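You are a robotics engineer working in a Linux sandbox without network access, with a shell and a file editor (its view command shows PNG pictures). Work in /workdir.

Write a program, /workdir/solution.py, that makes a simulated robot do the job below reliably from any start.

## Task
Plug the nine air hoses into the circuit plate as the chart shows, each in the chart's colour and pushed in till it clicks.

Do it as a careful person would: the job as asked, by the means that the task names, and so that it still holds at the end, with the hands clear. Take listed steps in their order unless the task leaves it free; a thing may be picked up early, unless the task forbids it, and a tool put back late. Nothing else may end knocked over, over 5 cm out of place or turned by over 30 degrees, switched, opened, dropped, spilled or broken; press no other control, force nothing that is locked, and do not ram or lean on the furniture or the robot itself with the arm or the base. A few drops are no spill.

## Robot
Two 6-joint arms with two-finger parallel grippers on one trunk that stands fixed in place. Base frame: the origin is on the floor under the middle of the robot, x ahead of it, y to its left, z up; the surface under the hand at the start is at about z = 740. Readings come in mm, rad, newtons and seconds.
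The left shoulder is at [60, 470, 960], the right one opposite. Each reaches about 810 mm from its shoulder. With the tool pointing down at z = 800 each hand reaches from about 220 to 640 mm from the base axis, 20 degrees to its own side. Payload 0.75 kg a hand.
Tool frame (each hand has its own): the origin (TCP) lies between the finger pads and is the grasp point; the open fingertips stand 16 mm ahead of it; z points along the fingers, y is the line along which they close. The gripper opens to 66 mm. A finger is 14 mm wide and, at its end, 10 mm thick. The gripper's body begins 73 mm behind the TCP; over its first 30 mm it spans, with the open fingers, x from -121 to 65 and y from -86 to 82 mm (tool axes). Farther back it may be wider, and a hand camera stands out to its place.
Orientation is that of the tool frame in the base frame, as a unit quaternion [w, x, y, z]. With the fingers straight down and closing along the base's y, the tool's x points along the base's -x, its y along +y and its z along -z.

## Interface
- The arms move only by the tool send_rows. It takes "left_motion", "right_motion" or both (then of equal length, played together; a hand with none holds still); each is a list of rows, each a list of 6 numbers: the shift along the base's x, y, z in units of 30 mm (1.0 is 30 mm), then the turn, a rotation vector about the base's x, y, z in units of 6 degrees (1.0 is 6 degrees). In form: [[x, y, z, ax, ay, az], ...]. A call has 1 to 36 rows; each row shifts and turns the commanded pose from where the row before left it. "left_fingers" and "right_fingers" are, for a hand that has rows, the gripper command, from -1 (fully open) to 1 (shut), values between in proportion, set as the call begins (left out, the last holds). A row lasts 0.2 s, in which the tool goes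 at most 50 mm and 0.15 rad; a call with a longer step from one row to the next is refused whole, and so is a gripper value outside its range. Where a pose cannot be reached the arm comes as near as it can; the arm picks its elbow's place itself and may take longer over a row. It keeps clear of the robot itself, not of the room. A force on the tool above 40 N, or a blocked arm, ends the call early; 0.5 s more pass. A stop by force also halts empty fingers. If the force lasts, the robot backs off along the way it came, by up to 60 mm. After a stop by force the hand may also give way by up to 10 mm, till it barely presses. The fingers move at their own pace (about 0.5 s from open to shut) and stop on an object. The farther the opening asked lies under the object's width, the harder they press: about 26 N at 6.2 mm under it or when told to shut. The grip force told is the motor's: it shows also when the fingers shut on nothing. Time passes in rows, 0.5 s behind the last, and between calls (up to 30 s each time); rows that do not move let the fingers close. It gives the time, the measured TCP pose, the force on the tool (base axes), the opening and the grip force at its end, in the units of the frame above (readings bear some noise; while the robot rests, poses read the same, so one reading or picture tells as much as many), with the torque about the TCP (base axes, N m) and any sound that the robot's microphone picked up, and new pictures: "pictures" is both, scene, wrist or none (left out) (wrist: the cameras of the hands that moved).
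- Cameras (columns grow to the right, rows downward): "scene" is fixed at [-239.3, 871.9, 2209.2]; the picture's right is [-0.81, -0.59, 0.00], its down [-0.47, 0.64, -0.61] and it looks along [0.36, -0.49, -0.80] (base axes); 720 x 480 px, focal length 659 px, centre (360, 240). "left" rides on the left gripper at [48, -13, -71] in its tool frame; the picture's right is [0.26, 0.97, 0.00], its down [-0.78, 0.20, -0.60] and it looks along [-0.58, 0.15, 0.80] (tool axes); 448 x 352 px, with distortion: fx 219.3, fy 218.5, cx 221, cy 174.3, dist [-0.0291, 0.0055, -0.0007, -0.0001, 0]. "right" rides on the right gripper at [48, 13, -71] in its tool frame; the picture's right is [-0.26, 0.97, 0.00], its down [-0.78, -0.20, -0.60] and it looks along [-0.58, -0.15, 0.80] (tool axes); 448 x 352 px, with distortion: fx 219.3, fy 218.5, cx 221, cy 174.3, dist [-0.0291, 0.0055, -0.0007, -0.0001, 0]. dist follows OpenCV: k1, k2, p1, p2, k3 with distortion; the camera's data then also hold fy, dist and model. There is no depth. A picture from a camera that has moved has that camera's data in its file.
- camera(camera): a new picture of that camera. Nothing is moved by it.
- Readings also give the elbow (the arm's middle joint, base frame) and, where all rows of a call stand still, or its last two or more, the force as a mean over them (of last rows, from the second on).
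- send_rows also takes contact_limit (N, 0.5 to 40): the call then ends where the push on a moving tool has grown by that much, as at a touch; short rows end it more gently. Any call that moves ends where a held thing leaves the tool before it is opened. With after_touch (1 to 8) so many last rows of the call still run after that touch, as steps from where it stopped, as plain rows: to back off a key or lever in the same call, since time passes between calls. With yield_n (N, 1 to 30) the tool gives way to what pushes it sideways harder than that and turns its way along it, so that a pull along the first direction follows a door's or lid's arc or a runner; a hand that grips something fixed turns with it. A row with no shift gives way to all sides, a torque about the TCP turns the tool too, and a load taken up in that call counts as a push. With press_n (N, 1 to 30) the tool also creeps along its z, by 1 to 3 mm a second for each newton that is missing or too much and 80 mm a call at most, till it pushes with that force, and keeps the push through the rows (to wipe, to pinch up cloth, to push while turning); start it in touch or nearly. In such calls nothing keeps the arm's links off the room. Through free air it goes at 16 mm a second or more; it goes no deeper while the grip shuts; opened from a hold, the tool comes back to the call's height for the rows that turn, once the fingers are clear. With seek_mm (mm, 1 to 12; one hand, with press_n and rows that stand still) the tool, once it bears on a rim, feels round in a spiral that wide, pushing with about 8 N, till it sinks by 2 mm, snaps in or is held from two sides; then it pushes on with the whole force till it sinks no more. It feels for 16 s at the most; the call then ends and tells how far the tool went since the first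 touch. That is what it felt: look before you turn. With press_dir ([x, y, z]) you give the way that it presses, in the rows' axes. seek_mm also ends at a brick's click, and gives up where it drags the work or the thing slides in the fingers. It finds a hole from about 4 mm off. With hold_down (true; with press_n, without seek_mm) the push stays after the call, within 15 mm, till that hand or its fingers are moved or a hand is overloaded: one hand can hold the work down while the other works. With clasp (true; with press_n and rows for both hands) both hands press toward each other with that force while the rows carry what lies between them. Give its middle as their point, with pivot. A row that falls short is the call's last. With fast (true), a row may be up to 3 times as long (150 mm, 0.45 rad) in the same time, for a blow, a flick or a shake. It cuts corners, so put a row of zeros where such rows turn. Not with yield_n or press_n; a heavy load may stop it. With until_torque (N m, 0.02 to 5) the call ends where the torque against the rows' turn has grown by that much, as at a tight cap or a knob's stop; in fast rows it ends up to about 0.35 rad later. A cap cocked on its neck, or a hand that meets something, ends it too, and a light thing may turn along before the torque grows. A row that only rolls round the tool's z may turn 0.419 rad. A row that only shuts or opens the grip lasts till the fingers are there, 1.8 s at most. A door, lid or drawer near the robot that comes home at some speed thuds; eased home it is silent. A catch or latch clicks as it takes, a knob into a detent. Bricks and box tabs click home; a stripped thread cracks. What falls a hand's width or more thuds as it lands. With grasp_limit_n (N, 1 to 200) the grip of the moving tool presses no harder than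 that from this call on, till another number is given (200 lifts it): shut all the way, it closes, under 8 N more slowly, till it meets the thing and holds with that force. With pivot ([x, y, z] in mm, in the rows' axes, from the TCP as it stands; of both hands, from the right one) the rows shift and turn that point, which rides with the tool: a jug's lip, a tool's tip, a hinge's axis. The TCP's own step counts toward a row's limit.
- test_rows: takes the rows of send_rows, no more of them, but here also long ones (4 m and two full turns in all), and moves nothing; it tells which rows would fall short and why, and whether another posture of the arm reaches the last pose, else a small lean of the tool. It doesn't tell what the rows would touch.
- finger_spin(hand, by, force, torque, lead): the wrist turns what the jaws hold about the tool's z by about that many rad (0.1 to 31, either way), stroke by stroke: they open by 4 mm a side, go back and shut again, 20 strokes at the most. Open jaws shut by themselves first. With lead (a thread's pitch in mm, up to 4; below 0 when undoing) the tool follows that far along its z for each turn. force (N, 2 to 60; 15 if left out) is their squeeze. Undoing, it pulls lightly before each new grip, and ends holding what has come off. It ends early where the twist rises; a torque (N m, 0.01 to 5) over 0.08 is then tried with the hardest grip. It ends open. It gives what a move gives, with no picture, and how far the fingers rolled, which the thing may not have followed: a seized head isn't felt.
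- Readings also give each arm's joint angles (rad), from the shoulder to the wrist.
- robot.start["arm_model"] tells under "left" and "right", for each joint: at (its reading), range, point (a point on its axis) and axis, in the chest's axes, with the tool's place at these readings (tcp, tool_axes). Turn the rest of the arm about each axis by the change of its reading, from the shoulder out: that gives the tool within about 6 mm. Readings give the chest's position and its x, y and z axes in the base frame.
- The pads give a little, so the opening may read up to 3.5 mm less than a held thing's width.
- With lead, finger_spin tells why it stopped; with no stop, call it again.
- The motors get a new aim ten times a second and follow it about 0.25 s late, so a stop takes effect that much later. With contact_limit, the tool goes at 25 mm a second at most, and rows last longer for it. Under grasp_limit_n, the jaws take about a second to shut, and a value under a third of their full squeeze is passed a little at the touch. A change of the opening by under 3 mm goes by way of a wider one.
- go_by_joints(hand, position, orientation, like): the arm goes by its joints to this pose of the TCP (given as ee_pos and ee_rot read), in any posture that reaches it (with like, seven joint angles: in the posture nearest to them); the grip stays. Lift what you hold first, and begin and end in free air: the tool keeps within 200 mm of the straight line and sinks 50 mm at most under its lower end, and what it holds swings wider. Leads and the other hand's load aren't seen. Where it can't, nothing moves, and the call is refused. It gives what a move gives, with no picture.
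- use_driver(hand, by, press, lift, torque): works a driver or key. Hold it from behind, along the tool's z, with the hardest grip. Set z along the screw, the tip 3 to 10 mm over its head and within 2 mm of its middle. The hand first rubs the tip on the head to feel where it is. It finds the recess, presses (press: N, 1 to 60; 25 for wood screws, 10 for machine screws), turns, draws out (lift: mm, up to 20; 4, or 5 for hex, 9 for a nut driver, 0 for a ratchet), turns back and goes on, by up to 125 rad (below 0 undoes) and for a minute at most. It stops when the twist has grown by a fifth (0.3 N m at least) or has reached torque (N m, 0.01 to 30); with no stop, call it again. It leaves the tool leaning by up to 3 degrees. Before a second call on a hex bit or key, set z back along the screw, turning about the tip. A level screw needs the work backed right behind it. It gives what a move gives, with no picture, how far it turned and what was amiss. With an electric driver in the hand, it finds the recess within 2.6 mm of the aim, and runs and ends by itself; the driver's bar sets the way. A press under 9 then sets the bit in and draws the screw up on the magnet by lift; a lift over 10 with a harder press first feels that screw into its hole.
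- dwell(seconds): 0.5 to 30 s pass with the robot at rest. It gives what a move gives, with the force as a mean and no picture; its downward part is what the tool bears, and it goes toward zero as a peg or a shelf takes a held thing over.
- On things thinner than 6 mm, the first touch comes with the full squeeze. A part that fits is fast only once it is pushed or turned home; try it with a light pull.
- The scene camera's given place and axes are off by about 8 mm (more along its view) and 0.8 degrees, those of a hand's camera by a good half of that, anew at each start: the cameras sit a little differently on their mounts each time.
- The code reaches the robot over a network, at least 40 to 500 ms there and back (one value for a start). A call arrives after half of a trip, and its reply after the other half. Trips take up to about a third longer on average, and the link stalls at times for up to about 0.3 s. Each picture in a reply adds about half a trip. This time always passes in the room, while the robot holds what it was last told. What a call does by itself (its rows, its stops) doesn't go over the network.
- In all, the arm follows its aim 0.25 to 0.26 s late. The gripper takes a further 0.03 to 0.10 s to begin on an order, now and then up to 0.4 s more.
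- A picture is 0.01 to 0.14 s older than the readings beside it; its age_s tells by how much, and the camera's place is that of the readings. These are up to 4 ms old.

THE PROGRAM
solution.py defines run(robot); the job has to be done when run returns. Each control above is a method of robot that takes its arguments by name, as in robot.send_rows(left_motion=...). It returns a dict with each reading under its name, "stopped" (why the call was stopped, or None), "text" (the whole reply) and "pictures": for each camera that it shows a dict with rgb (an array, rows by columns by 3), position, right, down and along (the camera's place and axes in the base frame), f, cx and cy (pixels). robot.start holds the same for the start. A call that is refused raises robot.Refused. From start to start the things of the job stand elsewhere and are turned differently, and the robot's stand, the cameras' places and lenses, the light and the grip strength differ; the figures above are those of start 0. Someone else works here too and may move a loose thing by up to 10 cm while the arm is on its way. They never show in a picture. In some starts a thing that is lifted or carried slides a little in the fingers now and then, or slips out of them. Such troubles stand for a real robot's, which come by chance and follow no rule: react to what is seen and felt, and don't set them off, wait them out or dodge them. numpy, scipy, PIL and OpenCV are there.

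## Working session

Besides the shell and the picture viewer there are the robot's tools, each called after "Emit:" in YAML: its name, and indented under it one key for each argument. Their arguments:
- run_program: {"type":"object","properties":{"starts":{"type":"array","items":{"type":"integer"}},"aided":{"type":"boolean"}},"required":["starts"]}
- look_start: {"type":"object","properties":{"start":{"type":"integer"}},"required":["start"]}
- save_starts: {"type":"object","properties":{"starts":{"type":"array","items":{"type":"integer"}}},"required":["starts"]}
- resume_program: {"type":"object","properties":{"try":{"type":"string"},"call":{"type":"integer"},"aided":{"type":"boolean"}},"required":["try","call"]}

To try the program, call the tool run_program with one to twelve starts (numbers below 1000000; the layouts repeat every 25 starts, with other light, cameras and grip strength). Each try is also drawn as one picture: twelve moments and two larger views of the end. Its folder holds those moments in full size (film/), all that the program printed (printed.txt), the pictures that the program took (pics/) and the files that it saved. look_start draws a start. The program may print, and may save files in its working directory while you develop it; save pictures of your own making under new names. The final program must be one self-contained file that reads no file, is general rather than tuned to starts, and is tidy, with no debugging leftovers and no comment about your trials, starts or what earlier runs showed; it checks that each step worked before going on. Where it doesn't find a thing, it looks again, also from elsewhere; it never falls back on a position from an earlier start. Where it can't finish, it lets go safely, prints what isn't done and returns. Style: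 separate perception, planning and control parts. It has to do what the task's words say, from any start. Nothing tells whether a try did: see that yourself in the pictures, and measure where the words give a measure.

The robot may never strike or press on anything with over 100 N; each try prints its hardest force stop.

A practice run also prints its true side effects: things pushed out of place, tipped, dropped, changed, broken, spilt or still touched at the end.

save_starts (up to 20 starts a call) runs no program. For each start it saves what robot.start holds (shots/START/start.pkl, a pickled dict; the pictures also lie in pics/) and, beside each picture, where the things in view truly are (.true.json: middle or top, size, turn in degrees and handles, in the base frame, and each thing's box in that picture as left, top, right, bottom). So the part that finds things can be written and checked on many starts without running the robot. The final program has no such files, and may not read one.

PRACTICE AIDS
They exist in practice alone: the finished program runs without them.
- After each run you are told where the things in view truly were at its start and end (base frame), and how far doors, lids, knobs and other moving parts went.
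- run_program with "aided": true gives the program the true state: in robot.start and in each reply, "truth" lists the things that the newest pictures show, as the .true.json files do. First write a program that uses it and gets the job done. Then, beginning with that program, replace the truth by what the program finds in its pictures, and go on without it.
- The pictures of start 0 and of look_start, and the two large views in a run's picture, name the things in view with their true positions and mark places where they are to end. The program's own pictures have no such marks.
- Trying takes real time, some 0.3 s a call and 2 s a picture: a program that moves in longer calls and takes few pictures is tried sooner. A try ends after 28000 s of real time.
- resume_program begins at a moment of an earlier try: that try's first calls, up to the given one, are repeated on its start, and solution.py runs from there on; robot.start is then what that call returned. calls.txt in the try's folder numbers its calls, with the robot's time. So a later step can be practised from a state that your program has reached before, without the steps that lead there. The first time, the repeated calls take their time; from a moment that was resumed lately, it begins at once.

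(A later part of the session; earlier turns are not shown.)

```bash
cd /workdir; ls -la . src dev | head -100; wc -l src/*.py; cat src/a_geometry.py
```

```text
.:
total 88
drwxr-xr-x 10 agent agent  4096 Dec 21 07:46 .
drwxr-xr-x 22 root  root   4096 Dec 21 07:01 ..
drwxr-xr-x  2 agent agent  4096 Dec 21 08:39 __pycache__
drwxr-xr-x  2 agent agent  4096 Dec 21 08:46 dev
drwxr-xr-x  2 agent agent  4096 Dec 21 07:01 pics
drwxr-xr-x 25 agent agent  4096 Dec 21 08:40 runs
drwxr-xr-x 27 agent agent  4096 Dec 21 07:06 shots
-rw-r--r--  1 agent agent 46340 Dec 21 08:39 solution.py
drwxr-xr-x  2 agent agent  4096 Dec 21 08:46 src
drwxr-xr-x  3 agent agent  4096 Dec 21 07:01 start0
drwxr-xr-x  2 agent agent  4096 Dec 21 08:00 v

dev:
total 105988
drwxr-xr-x  2 agent agent     4096 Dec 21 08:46 .
drwxr-xr-x 10 agent agent     4096 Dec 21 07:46 ..
-rw-r--r--  1 agent agent    77334 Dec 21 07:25 D.pkl
-rw-r--r--  1 agent agent     6373 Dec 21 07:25 ba.py
-rw-r--r--  1 agent agent 18035114 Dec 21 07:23 ba0.pkl
-rw-r--r--  1 agent agent 18034732 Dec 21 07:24 ba1.pkl
-rw-r--r--  1 agent agent 18034975 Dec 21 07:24 ba14.pkl
-rw-r--r--  1 agent agent 18032905 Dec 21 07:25 ba2.pkl
-rw-r--r--  1 agent agent 18032334 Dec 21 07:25 ba20.pkl
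-rw-r--r--  1 agent agent 18028007 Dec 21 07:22 ba8.pkl
-rw-r--r--  1 agent agent     5461 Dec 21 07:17 base.py
-rw-r--r--  1 agent agent      372 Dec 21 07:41 cal0.pkl
-rw-r--r--  1 agent agent      372 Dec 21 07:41 cal1.pkl
-rw-r--r--  1 agent agent      372 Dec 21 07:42 cal14.pkl
-rw-r--r--  1 agent agent      372 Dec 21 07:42 cal2.pkl
-rw-r--r--  1 agent agent      372 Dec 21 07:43 cal20.pkl
-rw-r--r--  1 agent agent      372 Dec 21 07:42 cal8.pkl
-rw-r--r--  1 agent agent     2252 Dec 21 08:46 d_plan_old.py
-rw-r--r--  1 agent agent     1118 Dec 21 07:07 e1.py
-rw-r--r--  1 agent agent      802 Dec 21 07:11 e2.py
-rw-r--r--  1 agent agent      731 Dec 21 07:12 e3.py
-rw-r--r--  1 agent agent      910 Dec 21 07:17 e4.py
-rw-r--r--  1 agent agent      885 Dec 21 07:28 e5.py
-rw-r--r--  1 agent agent     1037 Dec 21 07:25 err.py
-rw-r--r--  1 agent agent     1489 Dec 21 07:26 err2.py
-rw-r--r--  1 agent agent     7250 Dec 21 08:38 layouts.pkl
-rw-r--r--  1 agent agent     1410 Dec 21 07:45 lib.py
-rwxr-xr-x  1 agent agent      114 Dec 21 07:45 mk.sh
-rw-r--r--  1 agent agent      956 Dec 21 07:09 mont.py
-rw-r--r--  1 agent agent      909 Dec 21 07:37 play.py
-rw-r--r--  1 agent agent     2873 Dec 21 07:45 rec.py
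-rw-r--r--  1 agent agent      580 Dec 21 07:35 t1.py
-rw-r--r--  1 agent agent      821 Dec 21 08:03 t10.py
-rw-r--r--  1 agent agent     1121 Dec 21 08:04 t11.py
-rw-r--r--  1 agent agent      842 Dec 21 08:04 t12.py
-rw-r--r--  1 agent agent      617 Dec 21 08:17 t13.py
-rw-r--r--  1 agent agent      681 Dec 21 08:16 t14.py
-rw-r--r--  1 agent agent      421 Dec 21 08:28 t15.py
-rw-r--r--  1 agent agent     1031 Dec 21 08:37 t16.py
-rw-r--r--  1 agent agent      686 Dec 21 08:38 t17.py
-rw-r--r--  1 agent agent      917 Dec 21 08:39 t18.py
-rw-r--r--  1 agent agent      834 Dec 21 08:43 t19.py
-rw-r--r--  1 agent agent      850 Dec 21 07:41 t2.py
-rw-r--r--  1 agent agent     1416 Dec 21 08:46 t20.py
-rw-r--r--  1 agent agent      655 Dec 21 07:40 t3.py
-rw-r--r--  1 agent agent      672 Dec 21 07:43 t4.py
-rw-r--r--  1 agent agent      780 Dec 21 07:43 t5.py
-rw-r--r--  1 agent agent      827 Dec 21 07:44 t6.py
-rw-r--r--  1 agent agent      318 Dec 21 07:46 t7.py
-rw-r--r--  1 agent agent     1915 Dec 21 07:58 t8.py
-rw-r--r--  1 agent agent     2716 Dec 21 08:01 t9.py
-rw-r--r--  1 agent agent      367 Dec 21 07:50 v1.py
-rw-r--r--  1 agent agent      178 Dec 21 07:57 v2.py
-rw-r--r--  1 agent agent      926 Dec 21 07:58 v3.py
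-rw-r--r--  1 agent agent     1530 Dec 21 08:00 v4.py
-rw-r--r--  1 agent agent     3023 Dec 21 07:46 x1.py
-rw-r--r--  1 agent agent     5652 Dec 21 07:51 x2.py
-rw-r--r--  1 agent agent      865 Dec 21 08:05 x3.py
-rw-r--r--  1 agent agent     1953 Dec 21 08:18 x4.py
-rw-r--r--  1 agent agent     1221 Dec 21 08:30 x5.py
-rw-r--r--  1 agent agent     2410 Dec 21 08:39 x6.py

src:
total 76
drwxr-xr-x  2 agent agent  4096 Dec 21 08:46 .
drwxr-xr-x 10 agent agent  4096 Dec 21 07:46 ..
-rw-r--r--  1 agent agent  7743 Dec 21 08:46 a_geometry.py
-rw-r--r--  1 agent agent 13381 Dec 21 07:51 b_ports.py
-rw-r--r--  1 agent agent  8805 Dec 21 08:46 c_plugs.py
-rw-r--r--  1 agent agent 16943 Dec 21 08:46 d_plan.py
-rw-r--r--  1 agent agent  8860 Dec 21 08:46 e_control.py
  223 src/a_geometry.py
  284 src/b_ports.py
  180 src/c_plugs.py
  353 src/d_plan.py
  183 src/e_control.py
 1223 total
"""Plug nine air hoses into the pneumatic circuit plate.

Each hose is lifted by one plug and passed from hand to hand until both hands
hold a plug pin down. The plugs are then guided into their ports by the hand
cameras and pushed till they click. Lengths are in mm, angles in rad unless a
name says degrees, and places are in the robot's base frame.
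"""
import itertools
from functools import cached_property, lru_cache

import cv2
import numpy as np
from scipy import ndimage

# =============================================================================
# The job and its parts
# =============================================================================

# The chart: colour and the two ports of every hose.
CHART = [
    ('red', 'A2', 'C1'), ('red', 'B2', 'C2'), ('red', 'V2', 'B1'), ('red', 'V4', 'A1'),
    ('yellow', 'R2', 'V12'), ('yellow', 'S2', 'V14'),
    ('blue', 'P3', 'R1'), ('blue', 'P2', 'V1'), ('blue', 'P1', 'S1'),
]
# The mouths of the ports in the plate's own frame.
PORTS = {
    'V1': (0, 0), 'V14': (14, 64), 'V12': (14, -64), 'V4': (42, 24), 'V2': (42, -24),
    'P1': (-68, 42), 'P2': (-68, 0), 'P3': (-68, -42), 'S1': (-68, 133), 'S2': (-23, 133),
    'A2': (89, 175), 'A1': (89, 105), 'C1': (165, 173), 'C2': (165, 59),
    'B2': (107, 11), 'B1': (107, -59), 'R2': (38, -127), 'R1': (38, -171),
}
PORT_NAMES = list(PORTS)
PORT_LAYOUT = np.array([PORTS[name] + (0,) for name in PORT_NAMES], float)
TABLE_Z = 740.0
PORT_HEIGHT = 52.5          # of a port's mouth over the table
HOSE_LENGTH = {'red': 200.0, 'yellow': 200.0, 'blue': 250.0}
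BARREL_RADIUS = 6.75
BARREL_HALF = 13.5          # half the length of a plug's coloured barrel
PIN_LENGTH = 9.0
FERRULE_LENGTH = 8.5

# =============================================================================
# Geometry and kinematics
# =============================================================================

HANDS = ('left', 'right')
OTHER = {'left': 'right', 'right': 'left'}
SIDE = {'left': 1.0, 'right': -1.0}
UP = np.array([0.0, 0.0, 1.0])
SHOULDER = {hand: np.array([60.0, 470.0 * SIDE[hand], 960.0]) for hand in HANDS}
UPPER_ARM = np.array([59.55, 0.0, 300.0])
FOREARM = 300.0
WRIST_TO_TCP = 199.8
JOINT_LOW = np.array([-3.054, -1.815, 0.035, -3.054, -1.833, -3.054])
JOINT_HIGH = np.array([3.054, 1.222, 3.107, 3.054, 2.199, 3.054])
FINGERS_DOWN = np.diag([-1.0, 1.0, -1.0])
FINGERTIP = 16.0            # ahead of the TCP
FINGER_HALF = 7.0           # half a fingertip's width


def norm(v):
    return float(np.linalg.norm(v))


def unit(v):
    return np.asarray(v, float) / max(norm(v), 1e-9)


def angle_between(a, b):
    return float(np.arccos(np.clip(unit(a) @ unit(b), -1, 1)))


def heading(v):
    return float(np.arctan2(v[1], v[0]))


def wrap(angle):
    return (angle + np.pi) % (2 * np.pi) - np.pi


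def perpendiculars(axis):
    first = unit(np.cross(axis, np.eye(3)[np.argmin(np.abs(axis))]))
    return first, np.cross(axis, first)


def rotation(vector):
    return cv2.Rodrigues(np.array(vector, float))[0]


def rotation_vector(R):
    sine = np.array([R[2, 1] - R[1, 2], R[0, 2] - R[2, 0], R[1, 0] - R[0, 1]]) / 2
    angle = np.arctan2(norm(sine), (np.trace(R) - 1) / 2)
    return unit(sine) * angle if angle < 3.0 else cv2.Rodrigues(R)[0].ravel()


def about_y(angle):
    c, s = np.cos(angle), np.sin(angle)
    return np.array([[c, 0, s], [0, 1.0, 0], [-s, 0, c]])


def about_z(angle):
    c, s = np.cos(angle), np.sin(angle)
    return np.array([[c, -s, 0], [s, c, 0], [0, 0, 1.0]])


def from_quaternion(q):
    q = unit(q)
    return rotation(unit(q[1:]) * 2 * np.arctan2(norm(q[1:]), q[0]))


def to_quaternion(R):
    v = rotation_vector(R)
    return [float(c) for c in np.r_[np.cos(norm(v) / 2), np.sin(norm(v) / 2) * unit(v)]]


def leaning(azimuth, tilt):
    """Fingers pointing towards `azimuth`, `tilt` off straight down, the camera low."""
    return about_z(azimuth) @ about_y(-tilt) @ FINGERS_DOWN


class Pose:
    """A rigid frame: origin p and axes R."""

    def __init__(self, p, R):
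        self.p = np.array(p, float)
        self.R = np.array(R, float)

    def __matmul__(self, other):
        return Pose(self.p + self.R @ other.p, self.R @ other.R)

    def inverse(self):
        return Pose(-self.R.T @ self.p, self.R.T)

    def to_world(self, points):
        return np.asarray(points, float) @ self.R.T + self.p

    def to_local(self, points):
        return (np.asarray(points, float) - self.p) @ self.R

    def shifted(self, shift):
        return Pose(self.p + shift, self.R)

    def moved(self, step):
        """Shifted by step[:3] and turned about its origin by step[3:]."""
        return Pose(self.p + step[:3], rotation(step[3:]) @ self.R)

    def step_to(self, other):
        return np.r_[other.p - self.p, rotation_vector(other.R @ self.R.T)]


def arm_frames(hand, q):
    """The elbow's place, the wrist's place and the tool's pose at joint angles q."""
    sign = -SIDE[hand]
    upper = about_z(sign * q[0]) @ about_y(q[1])
    elbow = SHOULDER[hand] + upper @ UPPER_ARM
    fore = upper @ about_y(q[2])
    wrist = elbow + fore[:, 2] * FOREARM
    R = fore @ about_z(sign * q[3]) @ about_y(q[4]) @ about_z(sign * q[5])
    return elbow, wrist, Pose(wrist + R[:, 2] * WRIST_TO_TCP, R)


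def forward(hand, q):
    return arm_frames(hand, q)[2]


def postures(hand, pose, margin=0.04):
    """All joint angles (elbow up) that put the tool at `pose`."""
    sign = -SIDE[hand]
    wrist = pose.p - pose.R[:, 2] * WRIST_TO_TCP - SHOULDER[hand]
    upper, offset = norm(UPPER_ARM), np.arctan2(UPPER_ARM[0], UPPER_ARM[2])
    cosine = (wrist @ wrist - upper ** 2 - FOREARM ** 2) / (2 * upper * FOREARM)
    if abs(cosine) > 1:
        return []
    bend = np.arccos(cosine)
    waist = heading(wrist)
    shoulder = (np.arctan2(norm(wrist[:2]), wrist[2]) - offset
                - np.arctan2(FOREARM * np.sin(bend), upper + FOREARM * cosine))
    M = (about_z(waist) @ about_y(shoulder + bend + offset)).T @ pose.R
    found = []
    for flip in (1, -1):
        q = np.array([sign * waist, shoulder, bend + offset,
                      sign * np.arctan2(flip * M[1, 2], flip * M[0, 2]),
                      flip * np.arccos(np.clip(M[2, 2], -1, 1)),
                      sign * np.arctan2(flip * M[2, 1], -flip * M[2, 0])])
        if np.all(q > JOINT_LOW + margin) and np.all(q < JOINT_HIGH - margin):
            found.append(q)
    return found


def nearest_posture(hand, pose, like, margin=0.04):
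    return min(postures(hand, pose, margin), key=lambda q: norm(q - like), default=None)


def derivative(function, x, steps):
    """Numerical Jacobian of a vector function."""
    value = function(x)
    return np.array([(function(x + step * e) - value) / step
                     for e, step in zip(np.eye(len(x)), np.broadcast_to(steps, len(x)))]).T


def robust_fit(errors, spread, rounds=5, prior=None):
    """The step x, expected near 0 within `spread`, that makes most of errors(x) and all of prior(x) small."""
    spread = np.array(spread, float)
    x = np.zeros(len(spread))
    for _ in range(rounds):
        error, J = errors(x), derivative(errors, x, spread * 1e-4)
        weighted = J.T / (1 + (error / 2) ** 2)
        matrix, vector = weighted @ J + np.diag(spread ** -2), weighted @ error + x / spread ** 2
        if prior:
            J = derivative(prior, x, spread * 1e-4)
            matrix, vector = matrix + J.T @ J, vector + J.T @ prior(x)
        x -= np.linalg.solve(matrix, vector)
    return x


def arm_jacobian(hand, q):
    here = forward(hand, q)
    return derivative(lambda x: here.step_to(forward(hand, x)), q, 1e-5)


def joint_angles(reply, hand):
    return np.array(reply[hand + '_joint angles'], float)[[0, 1, 3, 4, 5, 6]]
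```

```bash
cd /workdir; cat src/b_ports.py
```

```text
# =============================================================================
# Perception: pictures, ports and self-calibration
# =============================================================================

TINTS = {'red': (2, 0.60), 'yellow': (47, 0.72), 'blue': (216, 0.55)}     # hue and saturation
_TURN = np.linspace(0, 2 * np.pi, 24, endpoint=False)
CIRCLE = np.c_[np.cos(_TURN), np.sin(_TURN), np.zeros_like(_TURN)]


class Picture:
    """A hand camera's picture. `pose` is the best estimate of where it was taken."""

    def __init__(self, hand, data, joints):
        self.hand = hand
        self.joints = joints
        self.rgb = np.asarray(data['rgb'])
        self.size = np.array(self.rgb.shape[1::-1])
        self.focal = np.array([data['f'], data.get('fy', data['f'])], float)
        self.centre = np.array([data['cx'], data['cy']], float)
        self.distortion = np.array(data.get('dist', np.zeros(5)), float)
        axes = np.array([data['right'], data['down'], data['along']], float).T
        self.reported = Pose(data['position'], rotation(rotation_vector(axes)))
        self.pose = self.reported
        self._purity = {}

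    def project(self, points, pose=None):
        local = (pose or self.pose).to_local(points)
        x, y = np.moveaxis(local[..., :2] / np.maximum(local[..., 2:], 1e-3), -1, 0)
        k1, k2, p1, p2, _ = self.distortion
        r2 = np.minimum(x * x + y * y, 4.0)
        radial = 1 + k1 * r2 + k2 * r2 * r2
        bent = np.stack([x * radial + 2 * p1 * x * y + p2 * (r2 + 2 * x * x),
                         y * radial + 2 * p2 * x * y + p1 * (r2 + 2 * y * y)], -1)
        return bent * self.focal + self.centre

    def rays(self, pixels):
        """Directions through pixels, scaled to unit depth."""
        plain = (np.array(pixels, float).reshape(-1, 1, 2) - self.centre) / self.focal
        plain = cv2.undistortPoints(plain, np.eye(3), self.distortion).reshape(-1, 2)
        return np.c_[plain, np.ones(len(plain))] @ self.pose.R.T

    def on_level(self, pixels, z):
        rays = self.rays(pixels)
        return self.pose.p + rays * ((z - self.pose.p[2]) / np.minimum(rays[:, 2:], -1e-3))

    def depth(self, points):
        return self.pose.to_local(points)[..., 2]

    def shows(self, points, border=4):
        pixels = self.project(points)
        inside = np.all((pixels > border) & (pixels < self.size - 1 - border), axis=-1)
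        return inside & (self.depth(points) > 30)

    @cached_property
    def colours(self):
        """The picture with its colour cast removed; most of the room is grey."""
        image = self.rgb.astype(np.float32)
        lit = image[::4, ::4].reshape(-1, 3)
        lit = lit[(lit.mean(1) > 45) & (lit.max(1) < 245)]
        if len(lit) < 100:
            return image
        tint = lit / lit.mean(1, keepdims=True)
        spread = np.abs(tint - 1).max(1)
        grey = tint[spread <= max(0.2, np.percentile(spread, 10))]
        return image / np.median(grey, axis=0)

    @cached_property
    def brightness(self):
        return np.ascontiguousarray(self.colours[..., :2].mean(2))

    @cached_property
    def brass(self):
        return np.clip(self.brightness - self.colours[..., 2], 0, None)

    def purity(self, colour):
        """Per pixel, how much it has of a hose's colour: about 1 on it and 0 off it."""
        if colour not in self._purity:
            hue, saturation = TINTS[colour]
            top, bottom = self.colours.max(2), self.colours.min(2)
            hues = cv2.cvtColor(self.colours / 255, cv2.COLOR_RGB2HSV)[..., 0]
            off = np.abs((hues - hue + 180) % 360 - 180)
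            self._purity[colour] = np.clip((top - bottom - 5) / (top + 5) / saturation, 0, 1) * np.clip(
                (24 - off) / 10, 0, 1)
        return self._purity[colour]


def sample(image, pixels):
    """Interpolated values of an image at an array of pixels."""
    flat = np.asarray(pixels, np.float32).reshape(-1, 1, 2)
    values = cv2.remap(image, flat, None, cv2.INTER_LINEAR, borderMode=cv2.BORDER_REPLICATE)
    return values.reshape(np.shape(pixels)[:-1] + image.shape[2:])


def paint(shapes, centre, half):
    """Antialiased patch of convex shapes (pixel outlines with a value each)."""
    fine = 4
    patch = np.zeros(((2 * half + 1) * fine,) * 2, np.uint8)
    for outline, value in shapes:
        hull = cv2.convexHull(outline.astype(np.float32))[:, 0]
        corners = np.round(((hull - centre + half + 0.5) * fine - 0.5) * 16).astype(np.int32)
        cv2.fillConvexPoly(patch, corners, value, cv2.LINE_8, 4)
    return cv2.resize(patch.astype(np.float32) / 255, (2 * half + 1,) * 2, interpolation=cv2.INTER_AREA)


def match_template(image, template, weight, centre, radius):
    """Best weighted correlation within `radius` pixels of `centre`: pixel and score."""
    side = template.shape[0] + 2 * radius
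    window = cv2.getRectSubPix(image, (side, side), (float(centre[0]), float(centre[1])))
    weight = weight / weight.sum()
    template = cv2.GaussianBlur(template, (0, 0), 0.8)
    template = template - (template * weight).sum()
    template /= np.sqrt((template * template * weight).sum()) + 1e-6

    def correlate(values, kernel):
        return cv2.matchTemplate(values, kernel.astype(np.float32), cv2.TM_CCORR)

    variance = correlate(window * window, weight) - correlate(window, weight) ** 2
    score = correlate(window, template * weight) / np.sqrt(np.maximum(variance, 0) + 9)
    row, column = np.unravel_index(score.argmax(), score.shape)
    if not (0 < row < 2 * radius and 0 < column < 2 * radius):
        return np.array(centre), 0.0
    offset = [0.5 * (a - c) / (a - 2 * b + c - 1e-9)
              for a, b, c in (score[row, column - 1:column + 2], score[row - 1:row + 2, column])]
    return centre + np.array([column, row]) + offset - radius, float(score[row, column])


def find_port(picture, place, tolerance):
    """The pixel of the empty port expected within `tolerance` mm of `place`, or None."""
    sight = picture.pose.p - place
    if not picture.shows(place) or norm(sight) > 420 or unit(sight)[2] < 0.2:
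        return None

    def ring(radius, height=0.0):
        return picture.project(place + radius * CIRCLE + height * UP)

    centre = picture.project(place)
    body = np.vstack([ring(8), ring(8, -6.5)])
    half = int(np.abs(body - centre).max() * 1.3 + 3)
    if half > 70:
        return None
    radius = int(tolerance * picture.focal[0] / picture.depth(place) + 2)
    collar, collar_score = match_template(
        picture.brass, paint([(body, 200), (ring(8), 255), (ring(3.9, 0.3), 0)], centre, half),
        paint([(np.vstack([ring(10.5, 1.5), ring(10.5, -8)]), 255)], centre, half), centre, radius)
    if collar_score < 0.72:
        return None
    hole, hole_score = match_template(
        picture.brightness, paint([(ring(8), 255), (ring(3.2, 0.3), 0)], centre, half),
        paint([(ring(6), 255)], centre, half), collar, 3)
    return hole if hole_score > 0.6 and norm(hole - collar) < 1.8 else None


def guess_plate_poses(picture, port_z):
    """Likely poses of the plate, best first, from the brass spots in one picture."""
    mask = (picture.brass > np.maximum(14, 0.2 * picture.brightness)).astype(np.uint8)
    mask = cv2.morphologyEx(mask, cv2.MORPH_CLOSE, np.ones((3, 3), np.uint8))
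    _, _, stats, centres = cv2.connectedComponentsWithStats(mask)
    if len(centres) < 5:
        return []
    spots = picture.on_level(centres[1:], port_z - 2)
    depth = picture.depth(spots)
    area = stats[1:, cv2.CC_STAT_AREA] * (depth / picture.focal[0]) ** 2
    keep = (area > 70) & (area < 600) & (depth < 450)
    spots, pixels = spots[keep], centres[1:][keep]
    guesses = {}
    for spot, port, yaw in itertools.product(spots, PORT_LAYOUT, np.radians(np.arange(-16, 17, 4))):
        plate = Pose(spot - about_z(yaw) @ port, about_z(yaw))
        gaps = np.linalg.norm(plate.to_world(PORT_LAYOUT)[:, None] - spots, axis=2)
        close = np.flatnonzero(gaps.min(1) < 14)
        if len(close) >= 5:
            guesses[tuple(close), tuple(gaps.argmin(1)[close])] = plate
    poses = []
    for ports, matches in sorted(guesses, key=lambda pairs: -len(pairs[0]))[:8]:
        plate, layout = guesses[ports, matches], PORT_LAYOUT[list(ports)] - 2 * UP
        step = robust_fit(lambda x: (picture.project(plate.moved(x).to_world(layout))
                                     - pixels[list(matches)]).ravel() / 2, [25] * 3 + [0.1] * 3)
        poses.append(plate.moved(step))
    return poses


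def find_ports(picture, plate, tolerance, skip=()):
    """Pixels of the empty ports, by their index in the layout."""
    pixels = {index: find_port(picture, place, tolerance)
              for index, place in enumerate(plate.to_world(PORT_LAYOUT)) if PORT_NAMES[index] not in skip}
    return {index: pixel for index, pixel in pixels.items() if pixel is not None}


class Calibration:
    """Estimates the plate's pose, the joints' zero errors and the cameras' seats from the ports."""

    ARM = {'left': 4, 'right': 16}      # where an arm's 6 joint and 6 seat values begin
    ARM_SPREAD = [0.012, 0.012, 0.012, 0.04, 0.03, 0.04, 3.0, 3.0, 5.0, 0.007, 0.007, 0.007]
    SPREAD = np.array([300.0, 300.0, 1.0, 0.2] + ARM_SPREAD * 2)
    MEAN = np.r_[400.0, -80.0, TABLE_Z + PORT_HEIGHT, np.zeros(25)]
    VIEW_NOISE = np.array([0.5] * 3 + [0.002] * 3)
    PIXEL_NOISE = 0.35

    def __init__(self):
        self.values = self.MEAN.copy()
        self.sightings = []
        self.terms = []

    def plate(self, values=None):
        values = self.values if values is None else values
        return Pose(values[:3], about_z(values[3]))

    def port(self, name):
        return self.plate().to_world(PORT_LAYOUT[PORT_NAMES.index(name)])

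    def joint_errors(self, hand):
        return self.values[self.ARM[hand]:][:6]

    def correction(self, hand, joints, values=None):
        """The rigid motion from where the readings put the hand to where it is."""
        errors = (self.values if values is None else values)[self.ARM[hand]:][:6]
        return forward(hand, joints + errors) @ forward(hand, joints).inverse()

    def camera_pose(self, picture, values=None):
        values = self.values if values is None else values
        seat = values[self.ARM[picture.hand] + 6:][:6]
        return (self.correction(picture.hand, picture.joints, values) @ picture.reported
                @ Pose(seat[:3], rotation(seat[3:])))

    def search(self, picture):
        """Learn from a picture without knowing where the plate is. True if it was found."""
        picture.pose = self.camera_pose(picture)
        options = [find_ports(picture, plate, 5) for plate in guess_plate_poses(picture, self.values[2])]
        found = max(options, key=len, default={})
        if len(found) < 6:
            return False
        self.sightings.append((picture, found))
        self.refit()
        return True

    def learn(self, picture, tolerance=5, skip=()):
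        """Learn from the ports that a picture shows near their expected places."""
        picture.pose = self.camera_pose(picture)
        found = find_ports(picture, self.plate(), tolerance, skip)
        if len(found) >= 2:
            self.sightings.append((picture, found))
            self.terms.append(self._linearise(picture, found))
            self._solve()
            picture.pose = self.camera_pose(picture)
        return found

    def port_as_seen(self, picture, name, skip=()):
        """A port's place in the frame of one picture, and whether the picture shows the port empty."""
        found = find_ports(picture, self.plate(), 3, skip)
        if not found:
            return self.port(name), False
        places, seen = self.plate().to_world(PORT_LAYOUT[list(found)]), np.array(list(found.values()))
        step = robust_fit(lambda x: (picture.project(places, picture.pose.moved(x)) - seen).ravel() / self.PIXEL_NOISE,
                          self.VIEW_NOISE * 1.5, 3)
        place = picture.pose.to_world(picture.pose.moved(step).to_local(self.port(name)))
        return place, PORT_NAMES.index(name) in found

    def refit(self):
        for _ in range(4):
            self.terms = [self._linearise(*sighting) for sighting in self.sightings]
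            self._solve()

    def _linearise(self, picture, found):
        layout, seen = PORT_LAYOUT[list(found)], np.array(list(found.values())).ravel()

        def pixels(x):
            camera = self.camera_pose(picture, x[:-6]).moved(x[-6:])
            return picture.project(self.plate(x).to_world(layout), camera).ravel()

        x = np.r_[self.values, np.zeros(6)]
        slopes = derivative(pixels, x, 1e-5)
        J, view = slopes[:, :-6], slopes[:, -6:] * self.VIEW_NOISE
        error = seen - pixels(x)
        loose = view * 100
        stray = error - loose @ np.linalg.solve(loose.T @ loose + np.eye(6), loose.T @ error)
        noise = self.PIXEL_NOISE ** 2 + np.maximum(np.abs(stray) - 0.5, 0) ** 2 * 4
        weight = np.linalg.inv(view @ view.T + np.diag(noise))
        return J.T @ weight @ J, J.T @ weight @ (error + J @ self.values)

    def _solve(self):
        matrix = np.diag(self.SPREAD ** -2) + sum(term[0] for term in self.terms)
        vector = self.MEAN * self.SPREAD ** -2 + sum(term[1] for term in self.terms)
        self.values = np.linalg.solve(matrix, vector)
```

```bash
cd /workdir; cat src/c_plugs.py
```

```text
# =============================================================================
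# Perception: plugs and hoses
# =============================================================================

# The barrel's outline as (place along the axis, radius); the pin is at the positive end.
BARREL_PROFILE = [(-BARREL_HALF, BARREL_RADIUS - 2.1), (2.2 - BARREL_HALF, BARREL_RADIUS),
                  (BARREL_HALF - 1.3, BARREL_RADIUS), (BARREL_HALF, BARREL_RADIUS - 1.3)]


class Plug:
    """The middle of a plug's barrel and the direction in which its pin points."""

    def __init__(self, centre, axis, quality=0.0):
        self.centre = np.array(centre, float)
        self.axis = unit(axis)
        self.quality = quality      # the share of its outline that the pictures bear out

    def point(self, along):
        return self.centre + np.multiply.outer(along, self.axis)

    @property
    def tip(self):
        return self.point(BARREL_HALF + PIN_LENGTH)

    @property
    def tail(self):
        return self.point(-BARREL_HALF - FERRULE_LENGTH)

    def carried(self, pose):
        """The same plug, given in the frame `pose`, in that frame's parent."""
        return Plug(pose.to_world(self.centre), pose.R @ self.axis, self.quality)

    def reversed(self):
        return Plug(self.centre, -self.axis, self.quality)

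    def surface(self):
        across = CIRCLE[:, :2] @ np.array(perpendiculars(self.axis))
        return np.vstack([self.point(along) + radius * across for along, radius in BARREL_PROFILE])


def outline(picture, plug, count=48):
    """Evenly spread points of the barrel's silhouette and their outward normals in the picture."""
    points = plug.surface()
    hull = cv2.convexHull(picture.project(points).astype(np.float32), returnPoints=False)[:, 0]
    points = points[np.r_[hull, hull[0]]]
    pixels = picture.project(points)
    run = np.r_[0, np.cumsum(np.linalg.norm(np.diff(pixels, axis=0), axis=1))]
    marks = (np.arange(count) + 0.5) * run[-1] / count
    spread = np.stack([np.interp(marks, run, coordinate) for coordinate in points.T], 1)
    tangents = np.diff(pixels, axis=0)[np.clip(np.searchsorted(run, marks) - 1, 0, len(hull) - 1)]
    normals = tangents[:, ::-1] * [1, -1] / (np.linalg.norm(tangents, axis=1, keepdims=True) + 1e-9)
    outward = np.sign(np.sum(normals * (picture.project(spread) - pixels.mean(0)), axis=1))
    return spread, normals * outward[:, None]


def find_edges(picture, colour, pixels, normals, reach):
    """How far along each normal the colour ends; NaN where it does not within `reach` pixels."""
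    offsets = np.arange(-reach - 3, reach + 3.1, 0.5)
    lines = pixels[:, None] + offsets[None, :, None] * normals[:, None]
    purity, colours = sample(picture.purity(colour), lines), sample(picture.colours, lines)
    drop = (purity[:, :-12] + purity[:, 3:-9] - purity[:, 9:-3] - purity[:, 12:]) / 2
    best = np.argmax(drop - 0.25 * (offsets[6:-6] / reach) ** 2, axis=1)
    rows = np.arange(len(pixels))
    window = colours[rows[:, None], best[:, None] + np.arange(1, 12)]
    contrast = window[:, 0] - window[:, -1]
    strength = np.sum(contrast ** 2, axis=1)
    inside = np.einsum('nkc,nc->nk', window - window[:, -1:], contrast) / (strength[:, None] + 1e-6)
    edge = offsets[best + 1] + 0.5 * (np.clip(inside, 0, 1).sum(1) - 0.5)
    seen = (drop[rows, best] > 0.3) & (strength > 12 ** 2) & np.all((pixels > 2) & (pixels < picture.size - 3), 1)
    return np.where(seen, edge, np.nan)


def fit_plug(pictures, colour, guess, prior, reach=6):
    """Fit the barrel's silhouette to the pictures. prior(plug) lists errors in standard deviations."""
    plug = guess
    for span in (reach, reach, 4, 3, 3):
        edges = []
        for picture in pictures:
            points, normals = outline(picture, plug)
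            pixels = picture.project(points)
            offsets = find_edges(picture, colour, pixels, normals, span)
            seen = np.isfinite(offsets)
            edges.append((picture, points[seen] - plug.centre, normals[seen],
                          (pixels + offsets[:, None] * normals)[seen]))
        turns = np.array(perpendiculars(plug.axis))

        def moved(x):
            return Plug(plug.centre + x[:3], rotation(x[3:] @ turns) @ plug.axis)

        def misfit(x):
            turn = rotation(x[3:] @ turns)
            return np.concatenate([np.sum((picture.project(plug.centre + x[:3] + arms @ turn.T) - found) * normals, 1)
                                   for picture, arms, normals, found in edges])

        step = robust_fit(lambda x: misfit(x) / (span / 6), [8, 8, 8, 0.3, 0.3], 3, lambda x: prior(moved(x)))
        agreeing = np.sum(np.abs(misfit(step)) < 1.0)
        plug = moved(step)
    plug.quality = agreeing / (48 * len(pictures))
    return plug


def barrel_blobs(picture, colour):
    """Thick patches of a hose's colour: centre pixel, long direction, width and length in pixels."""
    mask = (cv2.GaussianBlur(picture.purity(colour), (0, 0), 0.7) > 0.55).astype(np.uint8)
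    mask = ndimage.binary_fill_holes(mask, np.ones((3, 3))) & (
        cv2.morphologyEx(mask, cv2.MORPH_CLOSE, np.ones((5, 5), np.uint8)) > 0)
    thickness = cv2.distanceTransform(mask.astype(np.uint8), cv2.DIST_L2, cv2.DIST_MASK_PRECISE)
    unclaimed, blobs = thickness.copy(), []
    while unclaimed.max() > 2.2 and len(blobs) < 30:
        row, column = np.unravel_index(unclaimed.argmax(), unclaimed.shape)
        radius = float(unclaimed[row, column])
        labels, _ = ndimage.label(unclaimed > 0.62 * radius, np.ones((3, 3)))
        core = labels == labels[row, column]
        body = cv2.distanceTransform((~core).astype(np.uint8), cv2.DIST_L2, 5) < 0.62 * radius + 0.5
        unclaimed[cv2.dilate(body.astype(np.uint8), np.ones((3, 3), np.uint8)) > 0] = 0
        pixels = np.argwhere(body & mask)[:, ::-1].astype(float)
        variances, directions = np.linalg.eigh(np.cov(pixels.T))
        blobs.append((pixels.mean(0), directions[:, 1], 2 * radius - 0.5, np.sqrt(12 * variances[1])))
    return blobs


def hose_evidence(picture, colour, plug):
    """How clearly a hose of the colour leaves the plug's tail, from 0 to 1."""
    across = unit(np.cross(plug.axis, plug.centre - picture.pose.p))
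    fans = [plug.tail + np.outer(np.arange(3, 16, 2), unit(slant * across - plug.axis))
            for slant in np.linspace(-0.5, 0.5, 9)]
    return float(sample(picture.purity(colour), picture.project(np.array(fans))).mean(1).max())


def pin_forward(picture, colour, plug):
    return max((plug, plug.reversed()), key=lambda option: hose_evidence(picture, colour, option))


def lying_prior(plug):
    return np.array([(plug.centre[2] - TABLE_Z - BARREL_RADIUS - 0.5) / 1.5, plug.axis[2] / 0.05])


def lying_plugs(picture, colour):
    """The plugs of a colour that lie on the table."""
    plugs = []
    for pixel, direction, width, length in barrel_blobs(picture, colour):
        centre, ahead = picture.on_level([pixel, pixel + direction], TABLE_Z + BARREL_RADIUS)
        size = width * picture.depth(centre) / picture.focal[0] / (2 * BARREL_RADIUS)
        if 0.7 < size < 1.4 and length > 1.1 * width:
            plug = fit_plug([picture], colour, Plug(centre, ahead - centre), lying_prior, 4)
            plug = fit_plug([picture], colour, pin_forward(picture, colour, plug), lying_prior, 3)
            if plug.quality > 0.6 and picture.shows(plug.point(np.array([-BARREL_HALF, BARREL_HALF]))).all():
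                plugs.append(plug)
    return plugs


def hanging_prior(plug):
    return plug.axis[:2] / 0.35


def hanging_plugs(picture, colour):
    """The plugs of a colour that could be hanging in the air, placed by their apparent size."""
    plugs = []
    for pixel, direction, width, length in barrel_blobs(picture, colour):
        if width > 7 and length < 2.8 * width:
            ray, ahead = picture.rays([pixel, pixel + direction])
            centre = picture.pose.p + ray * 2 * BARREL_RADIUS * picture.focal[0] / width * np.sqrt(norm(ray))
            edge_on = unit(np.cross(ray, ahead))
            axis = edge_on[2] * edge_on - UP if length > 1.3 * width else -UP
            plug = fit_plug([picture], colour, Plug(centre, axis), hanging_prior)
            if plug.quality > 0.5:
                plugs.append(plug)
    return plugs


def held_plug(picture, colour, tool, expected):
    """The plug between the fingers, in the tool's frame, fitted from where it is expected there."""
    def prior(plug):
        local = plug.carried(tool.inverse())
        return np.r_[local.centre[1] / 0.7, local.axis[1] / 0.02,
                     (local.centre - expected.centre)[[0, 2]] / 3, np.cross(local.axis, expected.axis)[1] / 0.1]

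    return fit_plug([picture], colour, expected.carried(tool), prior).carried(tool.inverse())
```

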